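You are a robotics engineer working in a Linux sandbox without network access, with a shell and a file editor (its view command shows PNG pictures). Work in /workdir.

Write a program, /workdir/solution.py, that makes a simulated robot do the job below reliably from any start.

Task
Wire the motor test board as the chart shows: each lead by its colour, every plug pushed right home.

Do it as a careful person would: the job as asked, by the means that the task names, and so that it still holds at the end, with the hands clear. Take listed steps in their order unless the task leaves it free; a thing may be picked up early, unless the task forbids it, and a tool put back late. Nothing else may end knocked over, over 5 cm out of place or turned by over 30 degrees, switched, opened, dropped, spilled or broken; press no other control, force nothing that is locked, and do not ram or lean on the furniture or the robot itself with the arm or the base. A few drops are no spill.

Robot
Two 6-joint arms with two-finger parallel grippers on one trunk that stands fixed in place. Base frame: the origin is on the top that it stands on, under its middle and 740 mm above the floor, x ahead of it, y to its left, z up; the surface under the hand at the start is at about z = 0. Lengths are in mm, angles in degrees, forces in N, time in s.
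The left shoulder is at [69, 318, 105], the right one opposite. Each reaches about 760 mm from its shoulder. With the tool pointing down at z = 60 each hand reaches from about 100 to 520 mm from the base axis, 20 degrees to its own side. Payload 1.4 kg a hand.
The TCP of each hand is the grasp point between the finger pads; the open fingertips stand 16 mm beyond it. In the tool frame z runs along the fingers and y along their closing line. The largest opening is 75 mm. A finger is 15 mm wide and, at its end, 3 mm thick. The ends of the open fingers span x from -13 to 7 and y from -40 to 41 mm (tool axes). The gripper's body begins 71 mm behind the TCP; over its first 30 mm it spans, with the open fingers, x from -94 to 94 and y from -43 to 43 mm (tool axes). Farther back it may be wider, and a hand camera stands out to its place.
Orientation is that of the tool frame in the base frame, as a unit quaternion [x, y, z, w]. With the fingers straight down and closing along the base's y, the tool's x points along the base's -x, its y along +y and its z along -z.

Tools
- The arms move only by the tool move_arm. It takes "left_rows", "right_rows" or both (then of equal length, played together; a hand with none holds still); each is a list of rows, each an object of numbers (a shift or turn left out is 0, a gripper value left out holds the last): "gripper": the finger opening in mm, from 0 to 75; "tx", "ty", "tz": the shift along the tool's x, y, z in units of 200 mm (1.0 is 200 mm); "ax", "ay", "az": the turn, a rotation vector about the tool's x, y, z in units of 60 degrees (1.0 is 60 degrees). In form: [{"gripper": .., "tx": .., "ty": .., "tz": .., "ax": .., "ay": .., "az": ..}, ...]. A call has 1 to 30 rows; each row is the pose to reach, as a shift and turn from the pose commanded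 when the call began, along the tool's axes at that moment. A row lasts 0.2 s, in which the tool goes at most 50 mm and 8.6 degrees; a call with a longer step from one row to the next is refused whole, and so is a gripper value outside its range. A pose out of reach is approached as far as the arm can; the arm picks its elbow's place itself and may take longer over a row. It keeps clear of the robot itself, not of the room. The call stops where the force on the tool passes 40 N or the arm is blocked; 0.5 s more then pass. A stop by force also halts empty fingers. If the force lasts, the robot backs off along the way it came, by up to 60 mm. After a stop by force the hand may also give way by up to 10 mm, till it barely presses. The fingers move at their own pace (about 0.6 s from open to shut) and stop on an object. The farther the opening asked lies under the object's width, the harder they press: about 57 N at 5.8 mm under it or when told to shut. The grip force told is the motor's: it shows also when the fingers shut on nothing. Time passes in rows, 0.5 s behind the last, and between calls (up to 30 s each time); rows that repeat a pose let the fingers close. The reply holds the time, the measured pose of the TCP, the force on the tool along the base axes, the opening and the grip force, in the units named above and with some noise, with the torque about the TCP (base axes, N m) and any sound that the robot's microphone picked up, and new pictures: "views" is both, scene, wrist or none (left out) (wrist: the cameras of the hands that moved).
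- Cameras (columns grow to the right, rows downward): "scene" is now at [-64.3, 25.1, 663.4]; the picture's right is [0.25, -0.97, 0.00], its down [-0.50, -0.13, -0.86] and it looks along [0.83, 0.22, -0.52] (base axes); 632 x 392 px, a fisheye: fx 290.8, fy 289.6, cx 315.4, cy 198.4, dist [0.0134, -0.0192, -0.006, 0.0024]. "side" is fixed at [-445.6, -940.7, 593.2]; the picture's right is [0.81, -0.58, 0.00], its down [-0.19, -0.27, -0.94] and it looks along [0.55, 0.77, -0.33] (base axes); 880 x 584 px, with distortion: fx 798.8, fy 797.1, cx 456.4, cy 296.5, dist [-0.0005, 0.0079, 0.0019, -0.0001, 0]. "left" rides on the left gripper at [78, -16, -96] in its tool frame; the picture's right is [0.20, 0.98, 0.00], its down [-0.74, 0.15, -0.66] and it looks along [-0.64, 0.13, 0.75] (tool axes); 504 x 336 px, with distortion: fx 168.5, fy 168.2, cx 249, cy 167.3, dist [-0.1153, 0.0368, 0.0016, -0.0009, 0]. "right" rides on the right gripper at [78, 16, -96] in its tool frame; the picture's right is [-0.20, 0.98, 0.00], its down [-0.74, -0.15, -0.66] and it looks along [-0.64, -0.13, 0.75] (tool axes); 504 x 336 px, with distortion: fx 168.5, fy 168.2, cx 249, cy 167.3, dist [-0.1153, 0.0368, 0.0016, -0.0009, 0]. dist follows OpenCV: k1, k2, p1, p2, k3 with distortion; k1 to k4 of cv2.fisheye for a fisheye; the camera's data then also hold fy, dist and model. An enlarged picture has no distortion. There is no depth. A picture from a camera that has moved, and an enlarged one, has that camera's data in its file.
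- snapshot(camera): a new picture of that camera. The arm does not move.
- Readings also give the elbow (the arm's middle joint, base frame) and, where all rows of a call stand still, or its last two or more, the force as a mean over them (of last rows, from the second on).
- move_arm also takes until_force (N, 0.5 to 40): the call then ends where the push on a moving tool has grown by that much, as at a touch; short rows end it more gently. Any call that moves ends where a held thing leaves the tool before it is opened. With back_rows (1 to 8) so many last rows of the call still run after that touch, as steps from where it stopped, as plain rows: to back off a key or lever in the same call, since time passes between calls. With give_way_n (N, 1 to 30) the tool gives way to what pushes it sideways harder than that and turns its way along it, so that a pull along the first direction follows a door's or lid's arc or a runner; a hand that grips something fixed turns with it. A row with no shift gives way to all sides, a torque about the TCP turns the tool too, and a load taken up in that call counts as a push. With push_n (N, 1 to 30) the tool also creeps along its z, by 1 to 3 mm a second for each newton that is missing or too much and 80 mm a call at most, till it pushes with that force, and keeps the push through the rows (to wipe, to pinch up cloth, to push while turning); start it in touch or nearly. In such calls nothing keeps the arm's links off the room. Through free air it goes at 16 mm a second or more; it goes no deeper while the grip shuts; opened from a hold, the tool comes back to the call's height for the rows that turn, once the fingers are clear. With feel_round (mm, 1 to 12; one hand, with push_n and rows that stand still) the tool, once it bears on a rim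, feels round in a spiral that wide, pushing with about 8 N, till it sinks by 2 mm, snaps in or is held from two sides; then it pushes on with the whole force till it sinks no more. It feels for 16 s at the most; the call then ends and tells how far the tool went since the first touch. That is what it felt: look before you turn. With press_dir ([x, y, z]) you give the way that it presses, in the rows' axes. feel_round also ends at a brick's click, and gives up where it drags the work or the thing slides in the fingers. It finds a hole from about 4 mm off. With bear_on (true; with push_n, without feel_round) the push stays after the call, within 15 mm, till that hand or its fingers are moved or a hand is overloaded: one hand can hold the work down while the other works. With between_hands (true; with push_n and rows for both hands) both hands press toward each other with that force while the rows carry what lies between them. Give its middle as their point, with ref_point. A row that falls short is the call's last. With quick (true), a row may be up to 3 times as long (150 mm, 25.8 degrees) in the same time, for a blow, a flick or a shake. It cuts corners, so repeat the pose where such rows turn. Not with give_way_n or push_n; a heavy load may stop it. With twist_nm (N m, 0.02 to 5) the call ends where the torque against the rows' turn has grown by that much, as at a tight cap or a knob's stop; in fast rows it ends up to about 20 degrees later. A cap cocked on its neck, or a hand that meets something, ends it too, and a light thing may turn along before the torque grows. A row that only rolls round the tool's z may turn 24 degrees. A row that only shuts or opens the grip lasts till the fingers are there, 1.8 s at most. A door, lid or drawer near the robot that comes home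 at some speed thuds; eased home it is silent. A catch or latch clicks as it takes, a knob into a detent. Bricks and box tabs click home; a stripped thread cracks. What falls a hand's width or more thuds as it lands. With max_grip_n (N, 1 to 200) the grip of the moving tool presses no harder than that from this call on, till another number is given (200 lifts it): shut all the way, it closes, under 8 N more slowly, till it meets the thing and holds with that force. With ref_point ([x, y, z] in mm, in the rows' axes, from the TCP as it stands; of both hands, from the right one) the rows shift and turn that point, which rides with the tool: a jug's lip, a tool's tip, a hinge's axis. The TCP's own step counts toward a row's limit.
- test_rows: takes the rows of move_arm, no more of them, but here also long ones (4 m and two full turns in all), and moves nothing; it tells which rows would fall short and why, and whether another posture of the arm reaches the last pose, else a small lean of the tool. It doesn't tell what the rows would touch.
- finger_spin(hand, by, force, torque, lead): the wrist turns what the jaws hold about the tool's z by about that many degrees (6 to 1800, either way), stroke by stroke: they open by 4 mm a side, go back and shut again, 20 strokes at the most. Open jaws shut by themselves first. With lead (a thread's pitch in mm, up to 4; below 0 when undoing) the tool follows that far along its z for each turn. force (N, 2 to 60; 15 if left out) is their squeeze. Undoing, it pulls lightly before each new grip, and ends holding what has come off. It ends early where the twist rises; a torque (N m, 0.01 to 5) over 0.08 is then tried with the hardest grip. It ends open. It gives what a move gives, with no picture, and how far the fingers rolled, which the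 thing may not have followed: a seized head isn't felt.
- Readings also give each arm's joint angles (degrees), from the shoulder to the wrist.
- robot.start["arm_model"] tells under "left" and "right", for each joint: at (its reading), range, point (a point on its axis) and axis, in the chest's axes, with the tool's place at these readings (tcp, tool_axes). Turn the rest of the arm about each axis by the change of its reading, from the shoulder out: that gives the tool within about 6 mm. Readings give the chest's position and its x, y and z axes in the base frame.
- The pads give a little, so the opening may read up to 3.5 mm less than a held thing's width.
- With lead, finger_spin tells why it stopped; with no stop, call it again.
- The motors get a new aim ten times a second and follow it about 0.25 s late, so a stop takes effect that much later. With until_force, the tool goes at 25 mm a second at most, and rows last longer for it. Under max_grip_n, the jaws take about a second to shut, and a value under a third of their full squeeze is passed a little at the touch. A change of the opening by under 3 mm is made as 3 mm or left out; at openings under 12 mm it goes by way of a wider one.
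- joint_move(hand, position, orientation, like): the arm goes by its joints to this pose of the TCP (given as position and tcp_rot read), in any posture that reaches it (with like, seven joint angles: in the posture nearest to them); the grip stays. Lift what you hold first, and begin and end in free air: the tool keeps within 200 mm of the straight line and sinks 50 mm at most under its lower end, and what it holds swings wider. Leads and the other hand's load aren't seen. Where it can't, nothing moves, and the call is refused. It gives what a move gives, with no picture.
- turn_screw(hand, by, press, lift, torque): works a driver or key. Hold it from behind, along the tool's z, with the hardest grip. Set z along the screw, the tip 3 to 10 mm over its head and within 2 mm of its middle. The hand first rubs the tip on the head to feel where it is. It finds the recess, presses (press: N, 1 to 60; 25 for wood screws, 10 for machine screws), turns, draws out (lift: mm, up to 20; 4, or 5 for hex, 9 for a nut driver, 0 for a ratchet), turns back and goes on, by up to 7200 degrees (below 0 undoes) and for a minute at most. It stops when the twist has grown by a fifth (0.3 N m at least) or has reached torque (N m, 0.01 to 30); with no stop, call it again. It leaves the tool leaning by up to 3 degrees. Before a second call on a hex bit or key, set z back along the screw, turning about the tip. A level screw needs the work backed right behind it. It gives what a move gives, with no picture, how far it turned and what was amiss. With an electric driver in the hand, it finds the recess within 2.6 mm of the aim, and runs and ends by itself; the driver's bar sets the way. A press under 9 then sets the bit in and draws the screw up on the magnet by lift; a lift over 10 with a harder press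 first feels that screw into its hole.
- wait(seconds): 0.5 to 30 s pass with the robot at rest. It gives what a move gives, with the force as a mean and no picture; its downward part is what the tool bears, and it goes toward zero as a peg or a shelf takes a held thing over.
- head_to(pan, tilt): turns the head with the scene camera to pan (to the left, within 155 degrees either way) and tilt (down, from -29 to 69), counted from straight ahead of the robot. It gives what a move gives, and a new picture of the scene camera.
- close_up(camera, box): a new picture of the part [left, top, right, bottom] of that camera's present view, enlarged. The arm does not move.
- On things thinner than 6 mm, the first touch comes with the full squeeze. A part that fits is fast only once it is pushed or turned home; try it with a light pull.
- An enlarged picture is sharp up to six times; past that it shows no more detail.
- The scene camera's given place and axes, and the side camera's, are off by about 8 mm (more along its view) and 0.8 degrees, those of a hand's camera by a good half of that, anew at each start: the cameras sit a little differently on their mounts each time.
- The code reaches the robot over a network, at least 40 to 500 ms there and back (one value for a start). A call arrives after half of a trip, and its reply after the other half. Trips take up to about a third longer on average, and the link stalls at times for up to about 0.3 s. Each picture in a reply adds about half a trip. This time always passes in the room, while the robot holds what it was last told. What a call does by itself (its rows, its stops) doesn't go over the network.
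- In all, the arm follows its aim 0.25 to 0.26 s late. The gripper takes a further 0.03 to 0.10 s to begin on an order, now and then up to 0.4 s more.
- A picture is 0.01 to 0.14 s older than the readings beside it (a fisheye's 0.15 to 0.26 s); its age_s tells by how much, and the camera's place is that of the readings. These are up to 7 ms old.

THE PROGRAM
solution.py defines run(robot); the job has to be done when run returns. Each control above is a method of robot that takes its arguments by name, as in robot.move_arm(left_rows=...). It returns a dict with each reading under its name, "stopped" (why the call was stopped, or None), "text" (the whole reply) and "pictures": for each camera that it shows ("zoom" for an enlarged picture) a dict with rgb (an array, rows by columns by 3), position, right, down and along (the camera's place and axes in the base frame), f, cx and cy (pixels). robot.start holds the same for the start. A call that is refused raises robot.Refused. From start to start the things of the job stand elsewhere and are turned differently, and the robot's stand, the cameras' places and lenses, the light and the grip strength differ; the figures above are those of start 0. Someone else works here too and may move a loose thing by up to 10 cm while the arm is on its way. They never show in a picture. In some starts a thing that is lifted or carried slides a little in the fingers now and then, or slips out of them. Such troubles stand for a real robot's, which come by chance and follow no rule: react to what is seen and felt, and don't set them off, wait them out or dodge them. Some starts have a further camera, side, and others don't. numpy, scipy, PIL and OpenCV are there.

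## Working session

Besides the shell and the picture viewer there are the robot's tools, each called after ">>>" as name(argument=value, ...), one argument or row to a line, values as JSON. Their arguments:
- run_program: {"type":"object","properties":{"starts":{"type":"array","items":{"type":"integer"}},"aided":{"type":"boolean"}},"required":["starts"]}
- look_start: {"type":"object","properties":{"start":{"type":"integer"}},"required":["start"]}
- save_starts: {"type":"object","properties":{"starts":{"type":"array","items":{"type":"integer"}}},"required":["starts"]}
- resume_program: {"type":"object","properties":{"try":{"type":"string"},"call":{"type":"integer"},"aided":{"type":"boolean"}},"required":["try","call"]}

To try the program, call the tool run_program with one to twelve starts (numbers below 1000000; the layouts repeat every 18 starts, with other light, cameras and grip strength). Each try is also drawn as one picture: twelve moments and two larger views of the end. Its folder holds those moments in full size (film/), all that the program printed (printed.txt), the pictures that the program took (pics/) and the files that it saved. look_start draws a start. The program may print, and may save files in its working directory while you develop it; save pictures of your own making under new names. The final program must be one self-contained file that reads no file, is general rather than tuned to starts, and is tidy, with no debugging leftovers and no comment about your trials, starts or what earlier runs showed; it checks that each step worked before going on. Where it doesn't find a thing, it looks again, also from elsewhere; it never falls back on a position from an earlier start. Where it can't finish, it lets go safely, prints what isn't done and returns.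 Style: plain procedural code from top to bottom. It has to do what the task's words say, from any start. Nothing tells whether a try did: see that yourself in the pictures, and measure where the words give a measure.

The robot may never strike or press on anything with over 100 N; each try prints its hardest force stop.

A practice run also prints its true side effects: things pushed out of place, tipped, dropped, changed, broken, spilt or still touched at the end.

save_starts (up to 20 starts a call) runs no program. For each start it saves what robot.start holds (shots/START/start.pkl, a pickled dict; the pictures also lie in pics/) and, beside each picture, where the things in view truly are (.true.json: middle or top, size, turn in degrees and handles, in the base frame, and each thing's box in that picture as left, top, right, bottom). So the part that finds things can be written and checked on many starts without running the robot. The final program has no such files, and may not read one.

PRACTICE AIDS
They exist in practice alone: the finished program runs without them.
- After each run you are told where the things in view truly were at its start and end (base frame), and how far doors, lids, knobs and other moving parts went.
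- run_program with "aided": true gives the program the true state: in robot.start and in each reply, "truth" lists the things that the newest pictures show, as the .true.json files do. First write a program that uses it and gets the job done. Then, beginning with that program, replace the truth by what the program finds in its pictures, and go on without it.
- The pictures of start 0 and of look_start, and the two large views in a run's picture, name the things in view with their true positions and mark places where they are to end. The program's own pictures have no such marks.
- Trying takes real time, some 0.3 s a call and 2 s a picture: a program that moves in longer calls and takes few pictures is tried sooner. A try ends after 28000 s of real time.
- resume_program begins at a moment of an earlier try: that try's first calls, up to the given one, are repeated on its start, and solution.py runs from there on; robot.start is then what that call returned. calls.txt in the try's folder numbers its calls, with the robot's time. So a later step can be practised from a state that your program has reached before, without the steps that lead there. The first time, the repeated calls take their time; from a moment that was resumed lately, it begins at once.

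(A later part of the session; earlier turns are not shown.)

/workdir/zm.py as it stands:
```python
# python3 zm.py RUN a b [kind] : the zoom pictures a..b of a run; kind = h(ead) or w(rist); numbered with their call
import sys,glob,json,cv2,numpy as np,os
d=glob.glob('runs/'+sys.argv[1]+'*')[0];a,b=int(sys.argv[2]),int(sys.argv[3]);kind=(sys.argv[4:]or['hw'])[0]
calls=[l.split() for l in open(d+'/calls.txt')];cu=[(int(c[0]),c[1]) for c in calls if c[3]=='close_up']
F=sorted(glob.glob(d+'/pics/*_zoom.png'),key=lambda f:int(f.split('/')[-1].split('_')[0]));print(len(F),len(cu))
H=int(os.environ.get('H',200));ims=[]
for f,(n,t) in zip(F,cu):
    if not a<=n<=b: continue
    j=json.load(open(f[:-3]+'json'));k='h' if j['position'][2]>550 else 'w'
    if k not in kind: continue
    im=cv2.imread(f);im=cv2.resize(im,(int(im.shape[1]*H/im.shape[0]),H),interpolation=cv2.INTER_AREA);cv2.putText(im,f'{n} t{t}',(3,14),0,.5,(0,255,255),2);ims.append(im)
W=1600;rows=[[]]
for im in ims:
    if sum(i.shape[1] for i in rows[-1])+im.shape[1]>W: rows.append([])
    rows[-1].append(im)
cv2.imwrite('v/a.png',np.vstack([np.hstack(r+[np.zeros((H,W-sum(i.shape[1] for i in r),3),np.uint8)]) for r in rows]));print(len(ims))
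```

View /workdir/runs/065_start91/film.png

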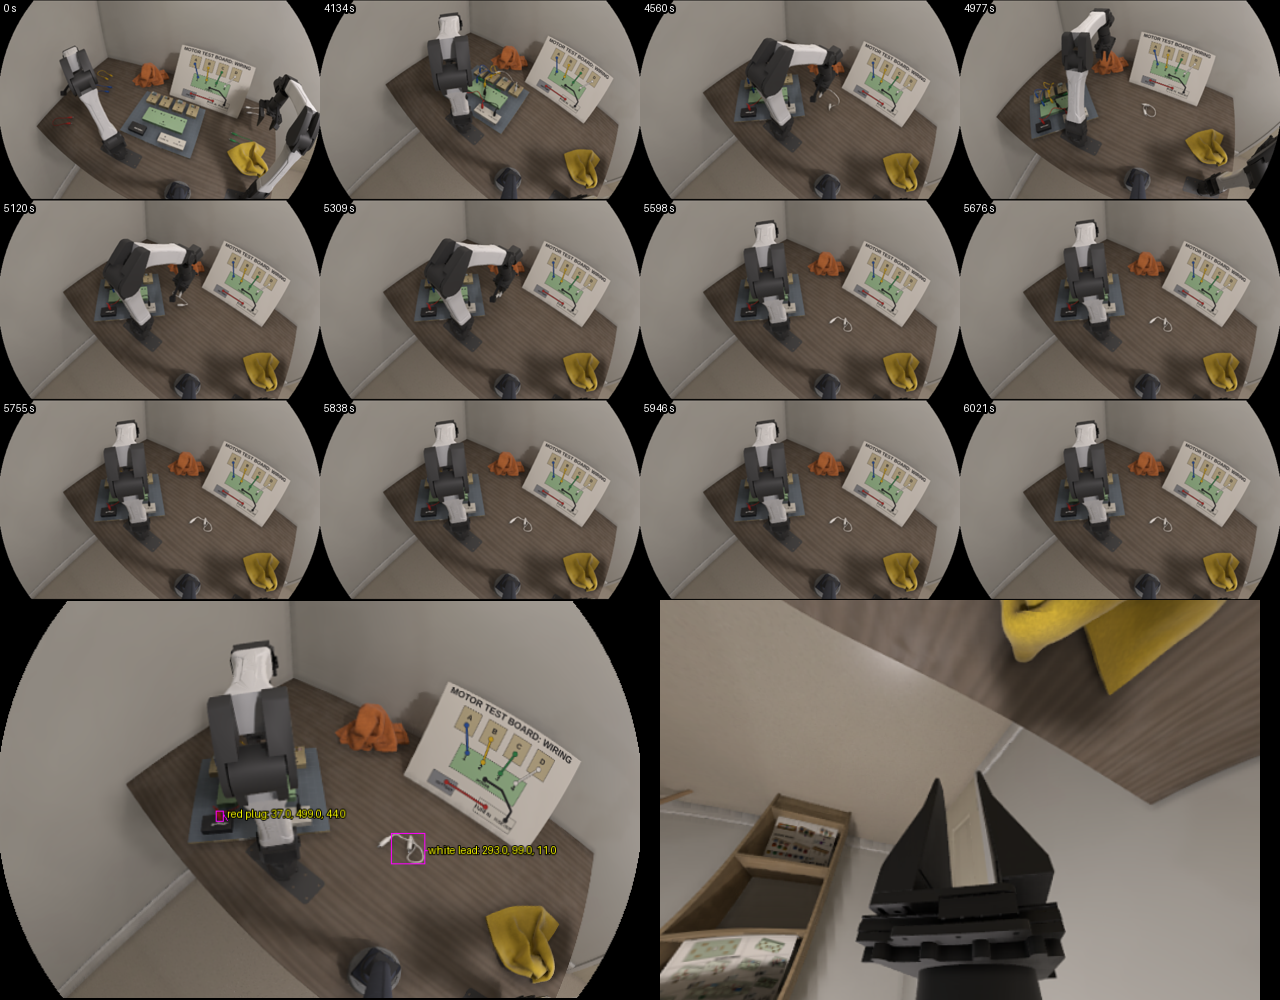

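```bash
cd /workdir && sed -n 84,220p src/p4_see.py; sed -n 325,345p src/p4_see.py; sed -n 424,446p src/p4_see.py
```

```text
def ground(job, points):
    """Height of the table, the board or a block under each point."""
    x, y, _ = np.moveaxis(to_board(job["board"], at_height(points, 0))[..., None], -2, 0)
    x0, x1, y0, y1, top = np.array([PLATE, *BLOCKS, *MOTORS]).T
    return (top * ((x > x0) & (x < x1) & (y > y0) & (y < y1))).max(-1)


def outside_boxes(frame, boxes, points):
    """How far each point is from the nearest of some boxes, which stand in a frame like the board's."""
    x0, x1, y0, y1, top = np.array(boxes).T
    x, y, z = np.moveaxis(to_board(frame, points)[..., None], -2, 0)
    return np.max([x0 - x, x - x1, y0 - y, y - y1, z - top], 0).min(-1)


def room_around(job, points):
    """How far each point is from the table and everything known to stand on or around it."""
    plugs = [(x - 7, x + 7, y - 7, y + 7, TOP + 45) for x, y in map(SOCKETS.get, job["seated"])]
    gaps = [outside_boxes(job["board"], [PLATE, *BLOCKS, *MOTORS, *plugs], points)]
    if job["chart"]:
        gaps.append(outside_boxes(job["chart"][0], job["chart"][1:], points))
    gaps.append(points[..., 2] - heap_height(job, points))
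    gaps += [distance - points @ normal for normal, distance in job["walls"]]
    gaps += [np.maximum(length(points[..., :2] - base[:2]) - 60, points[..., 2] - 170) for base in ARM_BASE.values()]
    gaps.append(length(points[..., :2]) - 60)
    return np.min(gaps, 0)


def gripper_points(hand, gap):
    """Points on the fingers, the housing and the camera, in the tool's frame."""
    fingers = [(x, side * min(gap / 2 + 3 + 30 * part, 47), 16 - 88 * part)
               for part in (0, 0.07, 0.14, 0.2, 0.35, 0.5, 0.65, 0.8, 1) for side in (-1, 1)
               for x in np.linspace(7, -4 - 86 * part, 6)]
    housing = itertools.product((-88, -44, 0), (-42, 0, 42), (-75, -130, -200))
    camera = itertools.product((74, 102), MIRROR[hand] * np.array([0, 15, 30]), (-96, -124))
    bracket = itertools.product((20, 40, 58), (-15, 0, 15), (-92,))
    return np.array([*fingers, *housing, *camera, *bracket], float)


def clear(job, hand, pose, gap, margin):
    """Whether the gripper keeps a margin at a pose; toward the fingertips the margin shrinks to nothing."""
    outline = gripper_points(hand, gap)
    points = pose[0] + outline @ pose[1].T
    shoulder, elbow, wrist = chain(hand, joints_of(hand, pose))[1][1:4]
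    room = np.minimum(room_around(job, points), length(points[:, None] - np.linspace(shoulder, elbow, 8)).min(1) - 42)
    off_the_trunk = min(reach_of(other_hand(hand), wrist), length(wrist[:2]) + 45)
    return (reach_of(hand, pose[0]) > 128 and off_the_trunk > 185 + margin
            and (room > np.minimum(margin, 0.38 * (16 - outline[:, 2])) - 1.5).all())


def find_heaps(job):
    """Map the heaps on both sides of the board; returns the view to the left."""
    x, y, _ = job["board"]
    job["heaps"] = np.zeros_like(job["heaps"])
    for place in ([x + 80, y - 420, 0], [x + 130, y + 400, 0]):
        view = look_from_head(job, np.array(place), 380)
        note_heaps(job, view)
    return view


def survey(job):
    """Find what the arms have to keep clear of: the chart, the walls and any heaps on the table."""
    find_chart(job)
    view = find_heaps(job)
    job["walls"] = [table_edge(view, 90, job["board"][1] + 400), table_edge(view, 0, job["board"][0] + 300)]


# ---------------------------------------------------------------- travelling

def raised(job, hand, pose, height, reach=None):
    """Motor angles above a pose, or moved in or out to a reach; the tool leans outward if it has to."""
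    outward, z = unit(at_height(pose[0] - ARM_BASE[hand], 0)), max(height, pose[0][2])
    reach, lean = max(reach or reach_of(hand, pose[0]), min(NEAREST, 90 + 0.7 * z)), 0
    for _ in range(60):
        place = at_height(ARM_BASE[hand] + reach * outward, z)
        joints = motor_angles(job, hand, (place, turn(lean * np.cross(outward, UP)) @ pose[1]))
        if joints[3] > JOINT_MAX[3] - 1:
            lean += 3
        elif joints[2] < JOINT_MIN[2]:
            reach -= 10
        else:
            break
    return np.clip(joints, JOINT_MIN, JOINT_MAX)


def travel_height(job, start, end):
    """A short way is taken directly; a long one above the board, or above the arches of the leads on it."""
    way = np.linspace(start, end, 20)
    nearest = min((length((way - socket_place(job["board"], name))[:, :2]).min() for name in job["seated"]),
                  default=np.inf)
    if length((end - start)[:2]) < (110 if nearest > 40 and room_around(job, way).min() > 35 else 70):
        return 0
    return ABOVE_LEADS if nearest < 150 else 130


def on_tether(job, route):
    """A route drawn in so far that the held lead stays slack, if its other end is plugged in."""
    if job["tether"] is None:
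        return route
    ways = np.array([position for position, _ in route]) - job["tether"]
    reach = np.maximum(np.linspace(*length(ways[[0, -1]]), len(ways)), SLACK_LEAD)
    ways *= np.minimum(reach / length(ways), 1)[:, None]
    return [(job["tether"] + way, rotation) for way, (_, rotation) in zip(ways, route)]


def travel(job, hand, pose, height=None, hanging=0, **options):
    """Go to a pose through free air: up, round whatever is in the way of the hand or its load, and down."""
    start, gap, routes = true_pose(job, hand), opening(job, hand), []
    height = height or max(travel_height(job, start[0], pose[0]), start[0][2], pose[0][2])
    unavoidable = 2.0 * sum(not clear(job, hand, end, gap, 25) for end in (start, pose))
    for first, last in ((None, None), (None, 380), (380, None), (240, 240), (300, 300), (380, 380)):
        stops = [raised(job, hand, end, height, reach)
                 for end, reach in ((start, None), (start, first), (pose, last), (pose, None))]
        across = [true_pose(job, hand, stops[0])]
        for here, there in zip(stops, stops[1:]):
            count = int(np.ceil(np.abs((there - here) / JOINT_STEP).max()))
            across += [true_pose(job, hand, joints) for joints in np.linspace(here, there, count + 1)[1:]]
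        route = on_tether(job, line(start, across[0], 40) + across[1:] + line(across[-1], pose, 40))
        faults = sum(1 + 5 * (not clear(job, hand, each, gap, 3)) for each in route
                     if not clear(job, hand, each, gap, 25))
        if hanging:
            faults += 0.1 * (room_around(job, np.array([each[0] for each in across]) - hanging * UP) < 70).sum()
        routes.append((faults + 0.05 * len(route), route))
        if faults <= unavoidable:
            break
    move(job, hand, min(routes, key=lambda route: route[0])[1], step=49, **options)


def park(job, hand, stance=STANCES[0]):
    azimuth, radius = -MIRROR[hand] * stance[0], stance[1]
    pose = (at_height(ARM_BASE[hand] + radius * direction(azimuth), 160), tool_rotation(azimuth, 10))
    if length(true_pose(job, hand)[0] - pose[0]) > 40:
        travel(job, hand, pose)


# ---------------------------------------------------------------- finding plugs

        spread /= 2.5
    middles, ways = lying_plugs(job, start[None])
    return (middles[0], ways[0]), outline_score(view, image, middles, ways, edges[-1])[0]


def doubt(job, plug, colour):
    """What to take off a fit, since edges, lettering and motors can look like a black or white plug."""
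    near = [outside_boxes(job["board"], boxes, at_height(plug[0], 0)) < 12 for boxes in (BLOCKS, MOTORS)]
    return 0 if colour in HUES else 0.1 + max(0.08 * near[0], 0.22 * near[1])


def distinct_plugs(fits, least):
    """Those fits that are clear enough and no repeat of a better one, the clearest first."""
    plugs = []
    for plug, quality in sorted(fits, key=lambda fit: -fit[1]):
        if quality > least and all(length(plug[0] - other[0]) > 14 for other, _ in plugs):
            plugs.append((plug, quality))
    return plugs


def find_plugs(job, view, colour, near, radius):
def look_closely(job, hand, colour, pose, near, radius):
    """Take a hand to a pose and find the plugs round a place. Only the wrist rolls between the two pictures."""
    joints, roll = motor_angles(job, hand, pose), np.eye(6)[5]
    asides = [true_pose(job, hand, joints + angle * roll) for angle in (32, -32, 20, -20)
              if abs(joints[5] + angle) < JOINT_MAX[5]]
    travel(job, hand, max(asides, key=lambda aside: clear(job, hand, aside, 40, 15)), grip=40)
    area = near + ball(0, radius) * [1, 1, 0.4]
    settle(job, hand)
    first = look_from_hand(job, hand, area)
    drive(job, hand, [np.r_[job["command"][hand][:5], joints[5]]])
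    call(job, "wait", seconds=0.5)
    return triangulate_plugs(job, [first, look_from_hand(job, hand, area)], colour, near, radius)


# ---------------------------------------------------------------- watching the board

def look_at_board(job):
    """The head's view of the board, and an image of it in which shade counts for less than colour."""
    view = look_from_head(job, from_board(job["board"], [20, 0, TOP]), 250)
    image = cv2.GaussianBlur(np.log(view["rgb"] + 15), (0, 0), 1.2)
    return view, image - np.float32(0.6) * image.mean(2, keepdims=True)
```

```bash
cd /workdir && H=160 python3 zm.py 065_start90 330 800 h
```

```text
299 299
36
```

View /workdir/v/a.png

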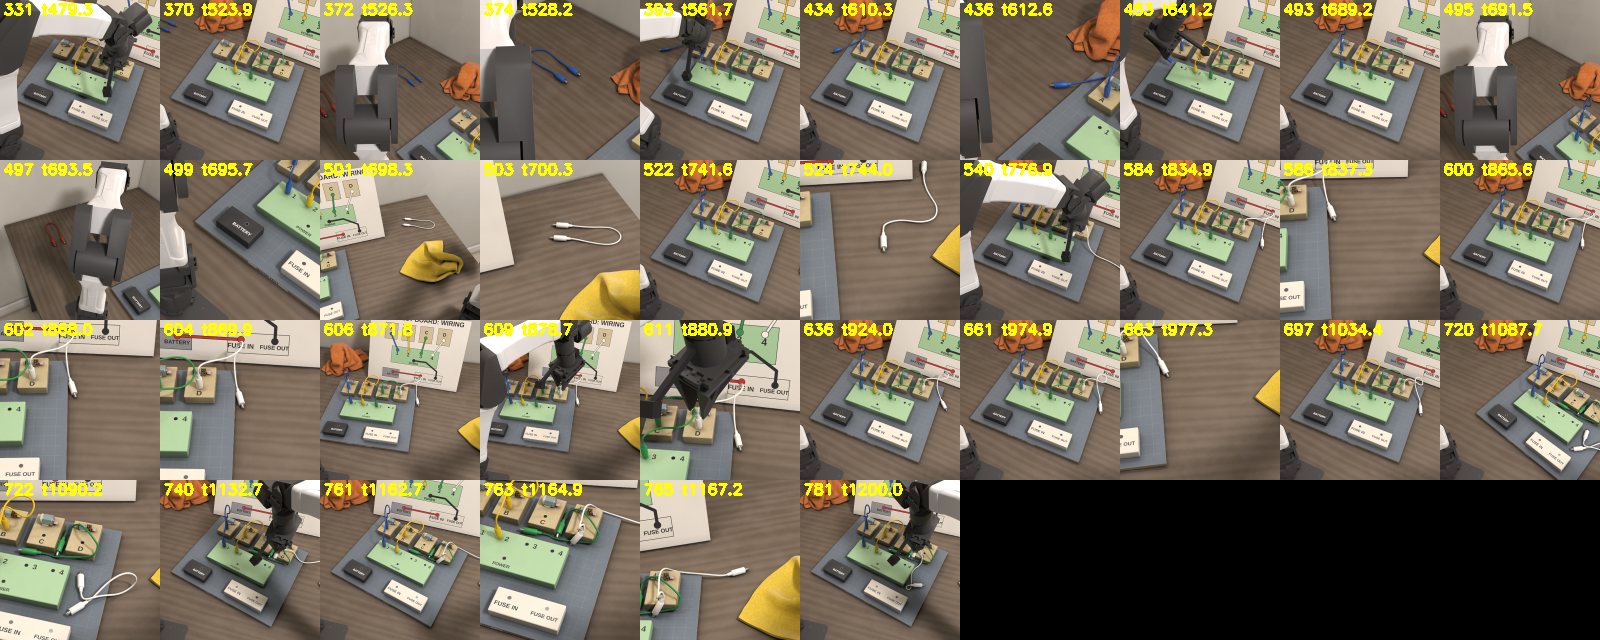

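```bash
cd /workdir && H=260 python3 zm.py 065_start90 584 722 hw && cp v/a.png v/b.png; H=160 python3 zm.py 065_start91 170 760 h
```

```text
299 299
32
744 744
49
```

View /workdir/v/b.png

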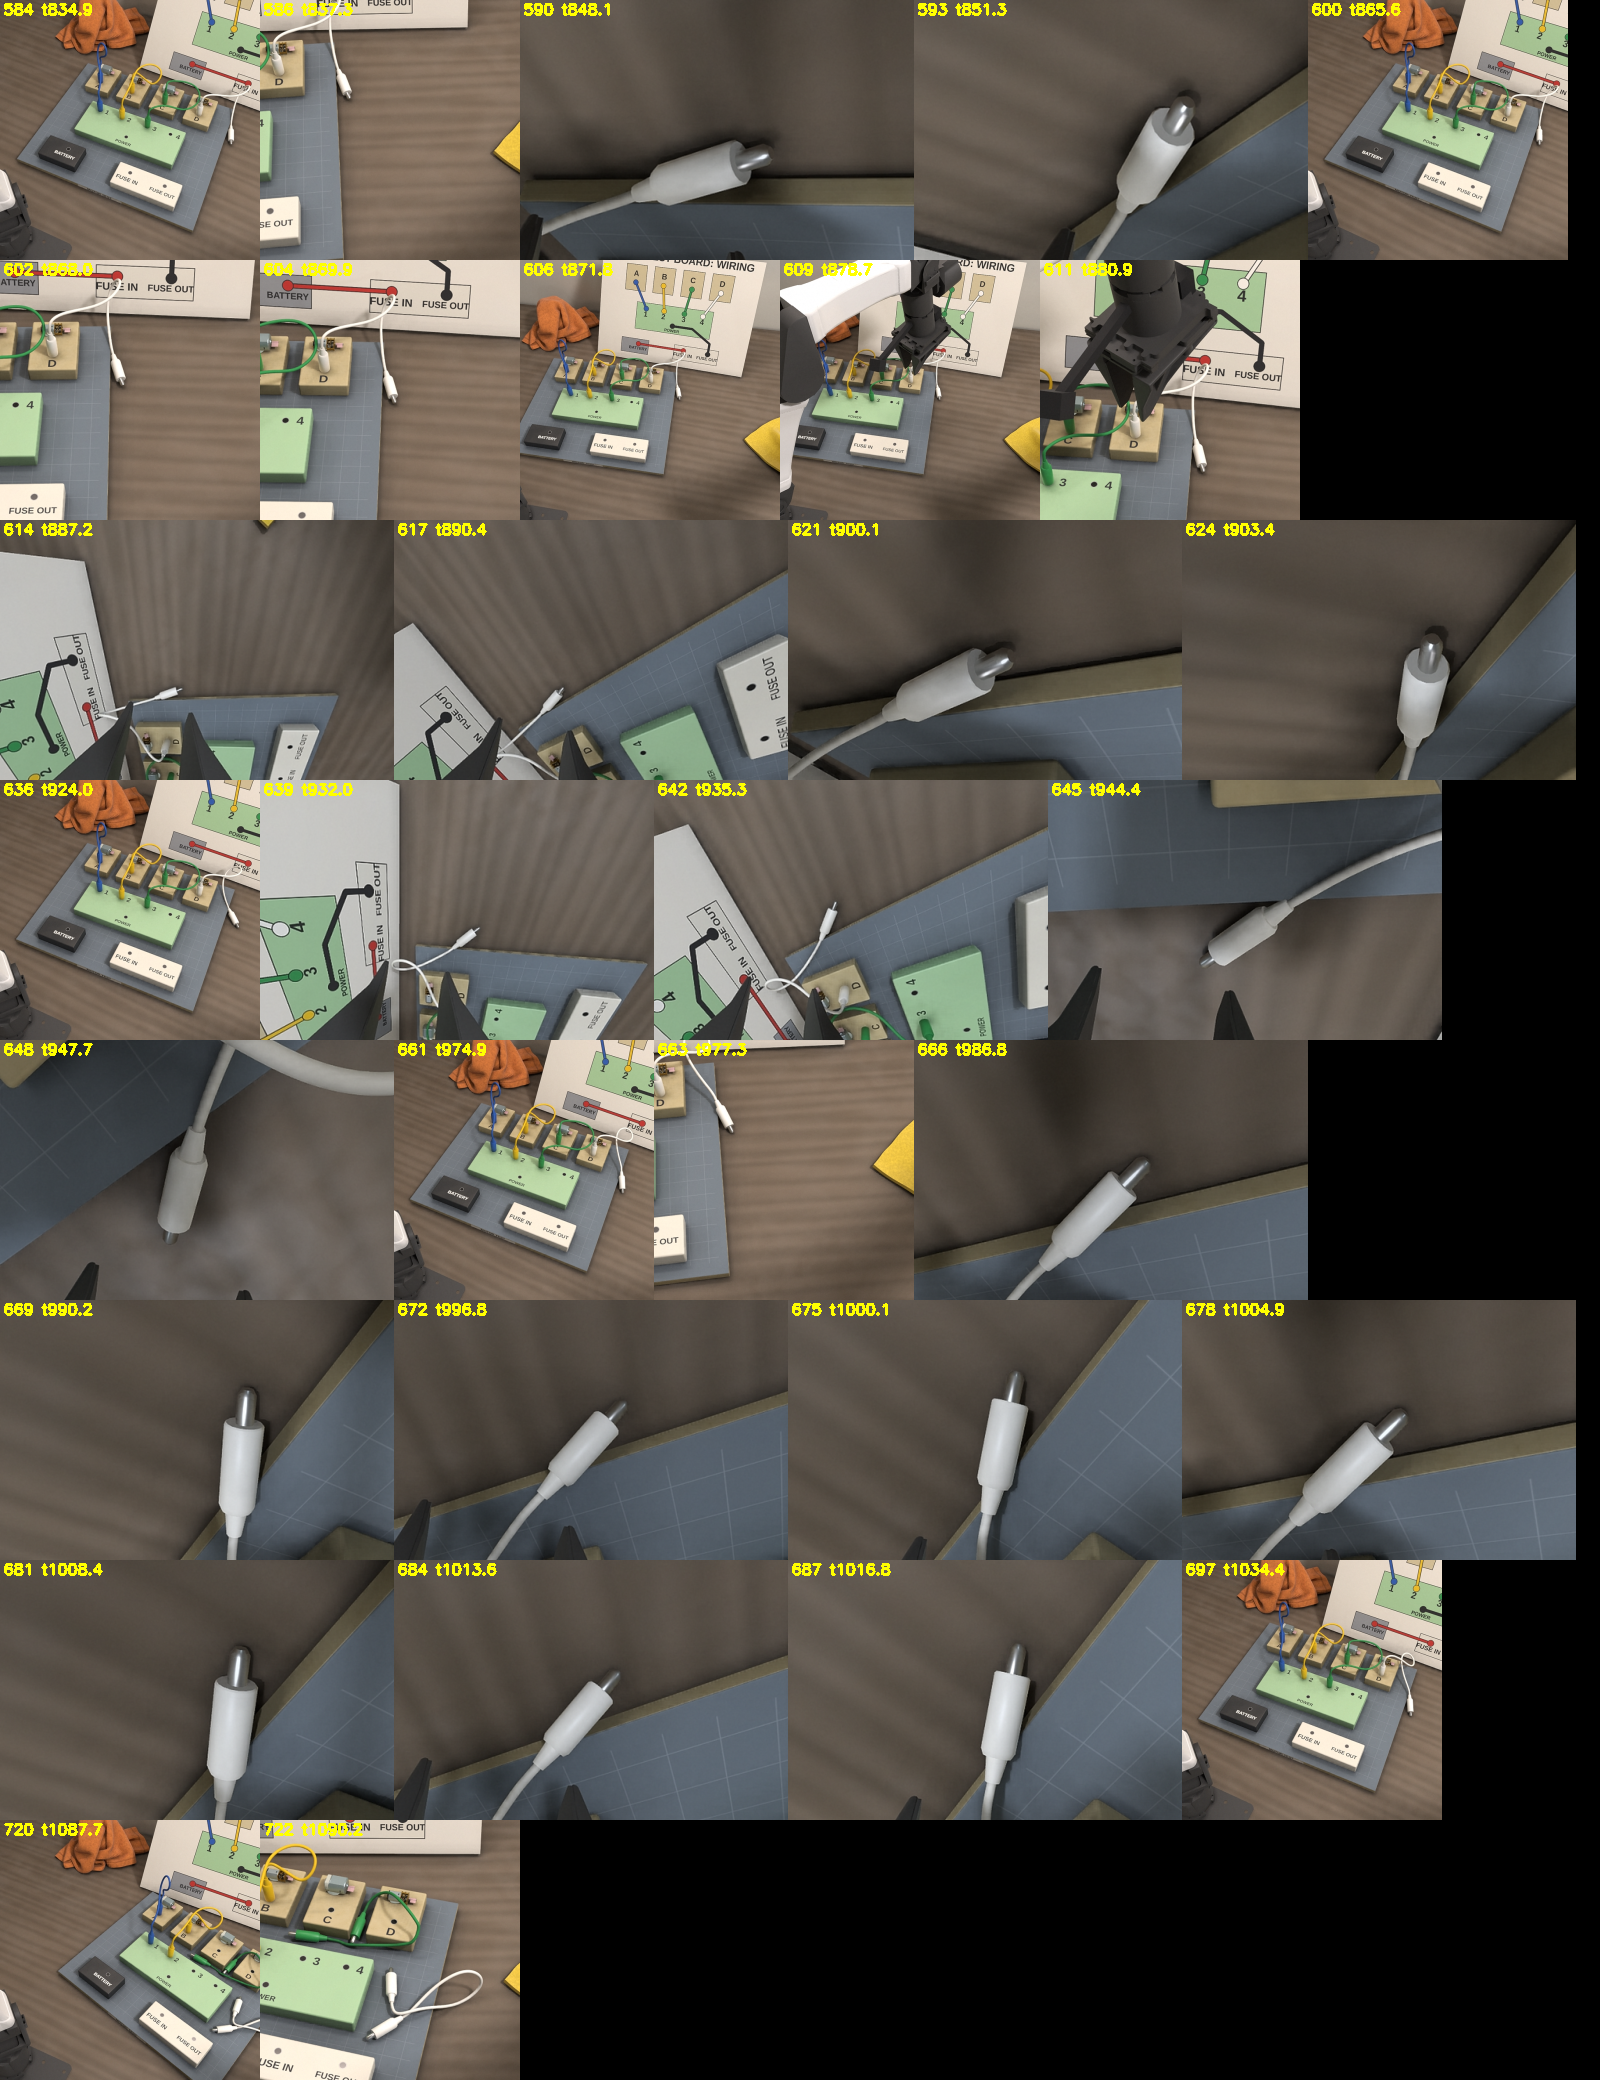

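View /workdir/v/a.png

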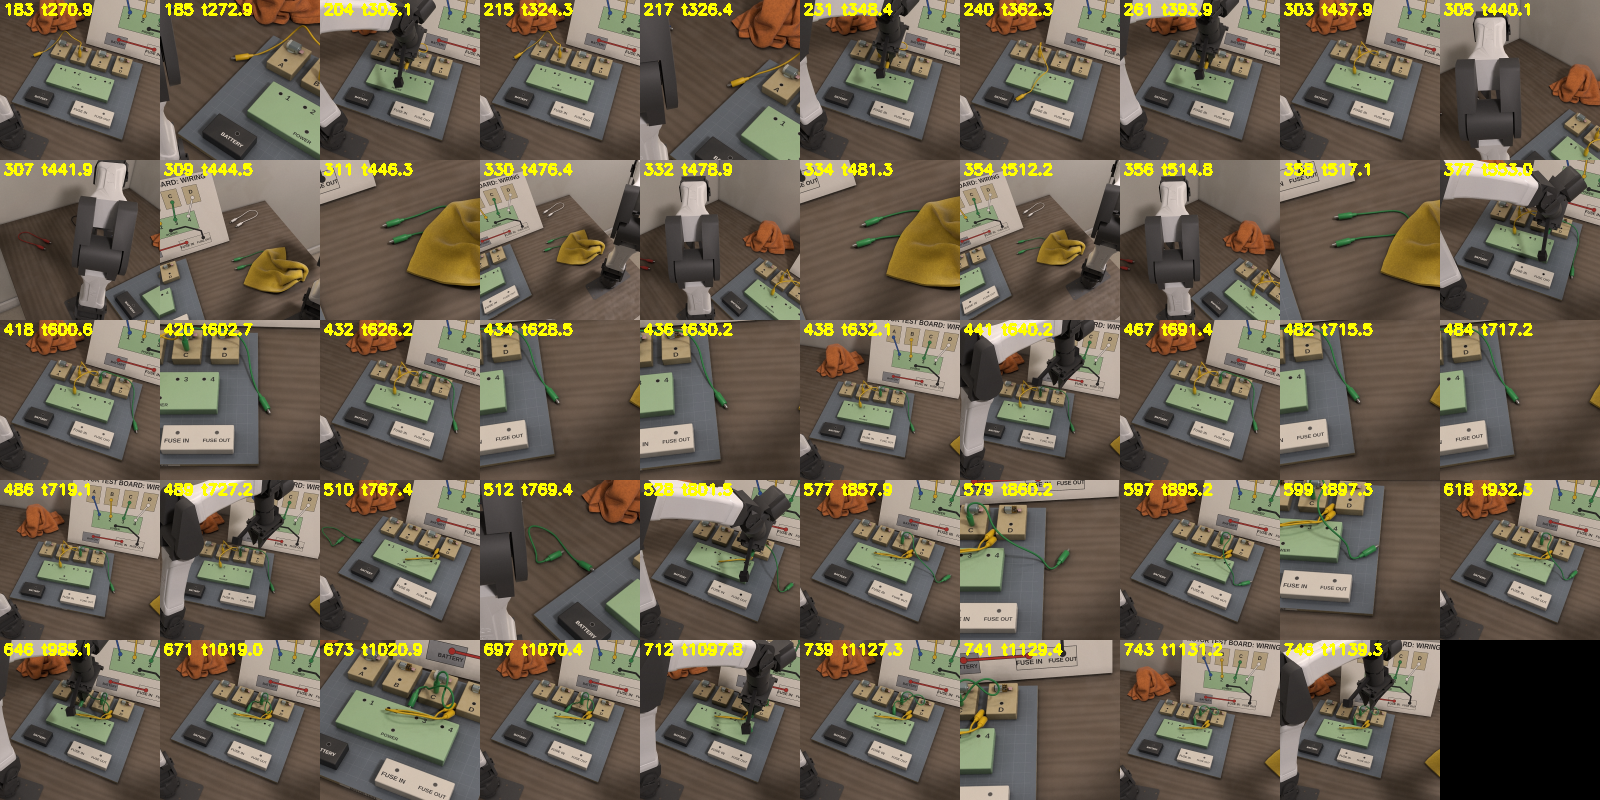

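```bash
cd /workdir && sed -n 221,324p src/p4_see.py; sed -n 345,423p src/p4_see.py; ls runs/065_start90/pics | head -20; cat runs/065_start90/pics/000_left.json; cat util.py; grep -n close_up runs/065_start90/calls.txt | head -32 | cut -d: -f2 | tr '\n' ';'
```

```text
def tint(view, colour, near):
    """Three images: how like a plug's body each pixel is, a level that drops by 1 at its outline, how like a pin."""
    rgb = cv2.GaussianBlur(view["rgb"], (0, 0), 0.6)
    hue, saturation, value = hue_saturation_value(rgb)
    cell = max(1.0, 2 * view["lens"][0, 0] / length(near - view["place"]))
    coarse = cv2.resize(np.uint8(np.minimum(rgb, 255)), None, fx=1 / cell, fy=1 / cell, interpolation=cv2.INTER_AREA)
    wide = cv2.morphologyEx(coarse.max(2), cv2.MORPH_OPEN, cv2.getStructuringElement(cv2.MORPH_ELLIPSE, (11, 11)))
    lighter = value / (cv2.resize(np.maximum(cv2.medianBlur(coarse.max(2), 25), wide), value.shape[::-1]) + 1.0)
    glint = ramp(lighter, 1.15, 1.8) * ramp(saturation, 0.28, 0.16)
    if colour in HUES:
        width, pale, full = TINTS[colour]
        level = body = (ramp(np.abs(wrap(hue - HUES[colour])), width, width - 7)
                        * ramp(saturation, pale, full) * ramp(value, 12, 30))
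    elif colour == "white":
        level = body = ramp(lighter, 1.1, 1.5) * ramp(saturation, 0.24, 0.14)
    else:
        # Black is neutral, whereas the table is brownish and the board bluish, in the shade too.
        warmth = cv2.GaussianBlur(np.log((rgb[..., 0] + 3) / (rgb[..., 2] + 3)), (0, 0), 0.6)
        warmth -= np.median(np.r_[TABLE_WARMTH, warmth[np.abs(warmth - TABLE_WARMTH) < 0.13]]) - TABLE_WARMTH
        neutral = ramp(np.abs(warmth - 0.04), 0.18, 0.09) * ramp(saturation, 0.3, 0.2)
        body = neutral * ramp(lighter, 1.3, 0.9)
        level = neutral - 1.5 * np.log(value + 8)
        glint = np.maximum(glint, neutral * ramp(lighter, 0.7, 1.1))
    glint = cv2.dilate(np.float32(glint), np.ones((int(cell) | 1,) * 2, np.uint8))
    return np.float32(np.dstack([body, level, cv2.GaussianBlur(glint, (0, 0), cell / 3)]))


def outline_score(view, image, middles, ways, edge):
    """How well a tint fills the outlines of plugs, probed edge mm to either side, and glints at their pins."""
    rays = unit(middles - view["place"])
    sides = unit(np.cross(ways, rays))
    forward = np.cross(rays, sides)
    bulge = forward * np.abs((ways * rays).sum(-1, keepdims=True))
    # A probe is (along the plug, to its side, round its end, straight on).
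    inner = [(-7, 0, 0, 0), (0, 0, 0, 0), (7, 0, 0, 0), (-24, 0, 0, 0)]
    outer = [(0, -11, 0, 0), (0, 11, 0, 0), (PIN_END, 0, 0, 6), (PIN_END, 0, 0, 3)]
    for side in (-1, 1):
        for along in (-21.5, -19, -9, -5, -1, 3, 7, 11):
            radius = np.interp(along, PLUG_ALONG, PLUG_RADIUS)
            inner.append((along, side * max(radius - edge, 0), 0, 0))
            outer.append((along, side * (radius + edge), 0, 0))
        for along, out, end in ((SHOULDER, 3.6, 1), (SHOULDER, 4.6, 1), (-12.5, 4.8, -1)):
            rim = end * np.sqrt(BODY_RADIUS ** 2 - out ** 2)
            inner.append((along, side * (out - edge / 2), rim, -end * edge))
            outer.append((along, side * (out + edge / 2), rim, end * edge))
    pin = [(19, 0, 0, 0), (21, 0, 0, 0), (20, -8, 0, 0), (20, 8, 0, 0), (PIN_END, 0, 0, 6)]
    points = middles[:, None] + np.array(inner + outer + pin) @ np.stack([ways, sides, bulge, forward], 1)
    body, level, glint = np.moveaxis(sample(image, to_pixel(view, points)), -1, 0)
    shown = in_picture(view, points[:, :len(inner)])
    steps = np.clip(level[:, :len(inner)] - level[:, len(inner):-len(pin)], -1, shown)
    filled = steps.mean(1) * ramp(body[:, :len(inner)].mean(1), 0, 0.5) * ramp(length(bulge), 1, 0.85)
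    return filled * (0.6 + 0.5 * (glint[:, -5:-3].mean(1) - glint[:, -3:].mean(1)))


def in_sight(job, view, points):
    """Whether no arm, seated plug or chart stands between a camera and each point."""
    things = [(socket_place(job["board"], name) + z * UP, 9 * (name in job["seated"]))
              for name in SOCKETS for z in (5, 15, 25, 35)]
    for hand in HANDS:
        pose = true_pose(job, hand)
        if length(pose[0] - view["place"]) < 160:
            continue
        joints = np.vstack([at_height(ARM_BASE[hand], 0), chain(hand, read_joints(job, hand))[1][1:5], pose[0]])
        for ends, radii in zip(zip(joints, joints[1:]), ((70, 55), (46, 50), (50, 35), (35, 35), (55, 25))):
            things += zip(np.linspace(*ends, 10), np.linspace(*radii, 10))
    middles, radii = map(np.array, zip(*things))
    misses = length(np.cross(unit(points - view["place"])[:, None], middles - view["place"]))
    frame, (front, _, right, left, _) = job["chart"]
    eye, spots = to_board(frame, view["place"]), to_board(frame, points)
    crossing = eye[1] + (spots[:, 1] - eye[1]) * (front - eye[0]) / np.maximum(spots[:, 0] - eye[0], 1)
    return (misses > radii).all(1) & ~((spots[:, 0] > front + 15) & (crossing > right + 15) & (crossing < left - 15))


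def best_of(score, start, spread, rounds=9, count=200):
    """Parameters near start with the highest score, by narrowing random search."""
    random = np.random.default_rng(0)
    best, spread = np.array(start, float), np.array(spread, float)
    for _ in range(rounds):
        trials = best + spread * random.normal(size=(count, len(best))) * (random.random((count, len(best))) < 0.6)
        trials[0] = best
        scores = score(trials)
        best, spread = trials[scores.argmax()], spread * 0.72
    return best, scores.max()


def lying_plugs(job, parameters):
    """Plugs from rows of (x, y, azimuth, elevation), each resting on what is under it."""
    ways = direction(parameters[:, 2], parameters[:, 3])
    along = np.array([-22.5, -17, -11, -5, 1, 7, 13.5, 18, 22.5])
    under = ground(job, parameters[:, None, :2] + along[:, None] * ways[:, None, :2])
    rest = (under + np.interp(along, PLUG_ALONG, PLUG_RADIUS) - along * ways[:, 2:]).max(1)
    return np.c_[parameters[:, :2], rest], ways


def fit_lying_plug(job, view, image, start, edges):
    """Refine a lying plug in a tint; where the picture leaves a choice, it lies low, and not with its pin up."""
    spread = np.array([4, 4, 10, 10.0])
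    for edge in edges:
        def score(parameters):
            middles, ways = lying_plugs(job, parameters)
            odd = 0.008 * (middles[:, 2] - ground(job, middles)) + np.maximum(-0.04 * ways[:, 2], 0.3 * ways[:, 2])
            return outline_score(view, image, middles, ways, edge) - odd

        start, _ = best_of(score, start, spread)
def find_plugs(job, view, colour, near, radius):
    """The loose plugs of a colour that a picture shows around a place, the clearest first."""
    image = tint(view, colour, near)
    grid = level_grid(near - radius, near + radius, 2, 0)
    grid[..., 2] = ground(job, grid) + BODY_RADIUS
    plan = sample(image, to_pixel(view, grid))[..., 0] * in_picture(view, grid)
    blob = cv2.GaussianBlur(plan, (0, 0), 2) - 0.7 * cv2.GaussianBlur(plan, (0, 0), 8)
    peaks = (blob == ndimage.maximum_filter(blob, 5)) & (blob > 0.33)
    peaks[peaks] = (room_around(job, grid[peaks] + 40 * UP) > 0) & in_sight(job, view, grid[peaks])
    fine = np.clip(1.4 * length(near - view["place"]) / view["lens"][0, 0], 0.8, 1.8)
    found = []
    for spot in grid[peaks][np.argsort(-blob[peaks])[:40]]:
        trials = np.array([[*(spot + shift * direction(azimuth))[:2], azimuth, 0]
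                           for azimuth in range(0, 360, 10) for shift in (-7, -2, 3)])
        scores = outline_score(view, image, at_height(trials, spot[2]), direction(trials[:, 2]), 2.5)
        if scores.max() > 0.25:
            start = trials[scores.argmax()]
            fits = [fit_lying_plug(job, view, image, start + [0, 0, flip, 0], (2.2, fine)) for flip in (0, 180)]
            plug, quality = max(fits, key=lambda fit: fit[1])
            found.append((plug, quality - doubt(job, plug, colour)))
    return distinct_plugs(found, 0.38)


def stereo_score(views, images, middles, ways, edge):
    """The outline score over two views; where they leave a choice, a plug's pin does not point up."""
    fits = [outline_score(view, image, middles, ways, edge) for view, image in zip(views, images)]
    return np.mean(fits, 0) - 0.2 * np.maximum(ways[:, 2] - 0.1, 0)


def fit_plug_in_space(views, images, plug):
    """Refine a plug in two views; returns it and how well it fits."""
    ray = unit(plug[0] - np.mean([view["place"] for view in views], 0))
    side = unit(np.cross(plug[1], ray))
    shifts = np.array([4 * np.cross(ray, side), 1.5 * side, 5 * ray])
    leans = np.array([0.13 * side, 0.3 * np.cross(plug[1], side)])

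    def plugs(changes):
        return plug[0] + changes[:, :3] @ shifts, unit(plug[1] + changes[:, 3:] @ leans)

    fine, best = np.clip(1.4 * length(plug[0] - views[0]["place"]) / views[0]["lens"][0, 0], 0.8, 1.8), np.zeros(5)
    for edge, spread in ((2.2, 1), (fine, 0.5), (fine / 2, 0.2)):
        best, _ = best_of(lambda changes: stereo_score(views, images, *plugs(changes), edge),
                          best, [spread] * 5, 6, 100)
    middles, ways = plugs(best[None])
    return (middles[0], ways[0]), stereo_score(views, images, middles, ways, fine)[0]


def triangulate_plugs(job, views, colour, near, radius):
    """The loose plugs of a colour that two pictures show around a place, however they lie, lean or hang."""
    images = [tint(view, colour, near) for view in views]
    grid = np.array([level_grid(near - radius, near + radius, 2.5, z) for z in range(0, 80, 3)])
    solid = np.min([sample(image, to_pixel(view, grid))[..., 0] * in_picture(view, grid)
                    for view, image in zip(views, images)], 0)
    blob = ndimage.gaussian_filter(solid, (0, 1.6, 1.6)) - 0.7 * ndimage.gaussian_filter(solid, (0, 6.4, 6.4))
    peaks = (blob == ndimage.maximum_filter(blob, (7, 5, 5))) & (blob > 0.3)
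    peaks[peaks] = (grid[peaks][:, 2] > ground(job, grid[peaks]) - 16) & (room_around(job, grid[peaks] + 40 * UP) > 0)
    # A trial is (azimuth, elevation, shift along the plug, shift to its side).
    trials = np.array(list(itertools.product(range(0, 360, 12), (20, 0, -20, -40, -60, -75),
                                             (-8, -3, 2, 7), (-3, 0, 3))))
    ways = direction(trials[:, 0], trials[:, 1])
    shifts = trials[:, 2:3] * ways + trials[:, 3:] * direction(trials[:, 0] + 90)
    starts = []
    for spot in grid[peaks][np.argsort(-blob[peaks])[:radius // 6]]:
        scores = stereo_score(views, images, spot + shifts, ways, 2.8)
        for _ in range(4):
            best = scores.argmax()
            starts.append((scores[best], (spot + shifts[best], ways[best])))
            scores[(ways @ ways[best] > 0.8) & (length(shifts - shifts[best]) < 7)] = -1
    starts.sort(key=lambda start: -start[0])
    fits = [fit_plug_in_space(views, images, plug) for score, plug in starts[:30] if score > 0.2]
    found = []
    for (middle, way), quality in fits:
        if in_sight(job, views[-1], middle[None])[0]:
            lowest = ground(job, ball(middle, 5)).min() + BODY_RADIUS - 1
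            plug = (at_height(middle, max(middle[2], lowest)), way)
            found.append((plug, quality - doubt(job, plug, colour)))
    return distinct_plugs(found, 0.3)


000_left.json
000_left.png
000_right.json
000_right.png
000_scene.json
000_scene.png
000_side.json
000_side.png
001_scene.json
001_scene.png
002_zoom.json
002_zoom.png
008_scene.json
008_scene.png
009_zoom.json
009_zoom.png
010_scene.json
010_scene.png
011_zoom.json
011_zoom.png
{"position": [112.2, 611.9, 206.9], "right": [-0.2061, 0.9784, 0.01], "down": [0.7298, 0.1469, 0.6676], "along": [0.6518, 0.1448, -0.7445], "f": 168.5, "cx": 249.0, "cy": 167.3, "fy": 168.2, "dist": [-0.1153, 0.0368, 0.0016, -0.0009, 0], "model": "radial", "age_s": 0.04}import json,cv2,numpy as np
def load(p):
    d=json.load(open(p[:-4]+'.json'))
    d={k:(np.array(v,float) if isinstance(v,list) else v) for k,v in d.items()}
    d['rgb']=cv2.imread(p)[:,:,::-1].copy()
    return d
2 1.7 s close_up;8 12.9 s close_up;10 15.1 s close_up;12 17.7 s close_up;14 19.9 s close_up;17 27.0 s close_up;20 31.0 s close_up;23 35.4 s close_up;26 39.6 s close_up;29 43.7 s close_up;32 47.9 s close_up;35 53.3 s close_up;37 54.6 s close_up;41 65.8 s close_up;44 69.7 s close_up;48 74.4 s close_up;51 78.5 s close_up;54 82.7 s close_up;57 86.5 s close_up;60 90.4 s close_up;62 91.9 s close_up;65 101.7 s close_up;67 103.9 s close_up;69 106.5 s close_up;71 108.8 s close_up;73 110.6 s close_up;75 112.9 s close_up;77 114.9 s close_up;80 121.5 s close_up;83 125.0 s close_up;94 146.3 s close_up;95 146.9 s close_up;
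```

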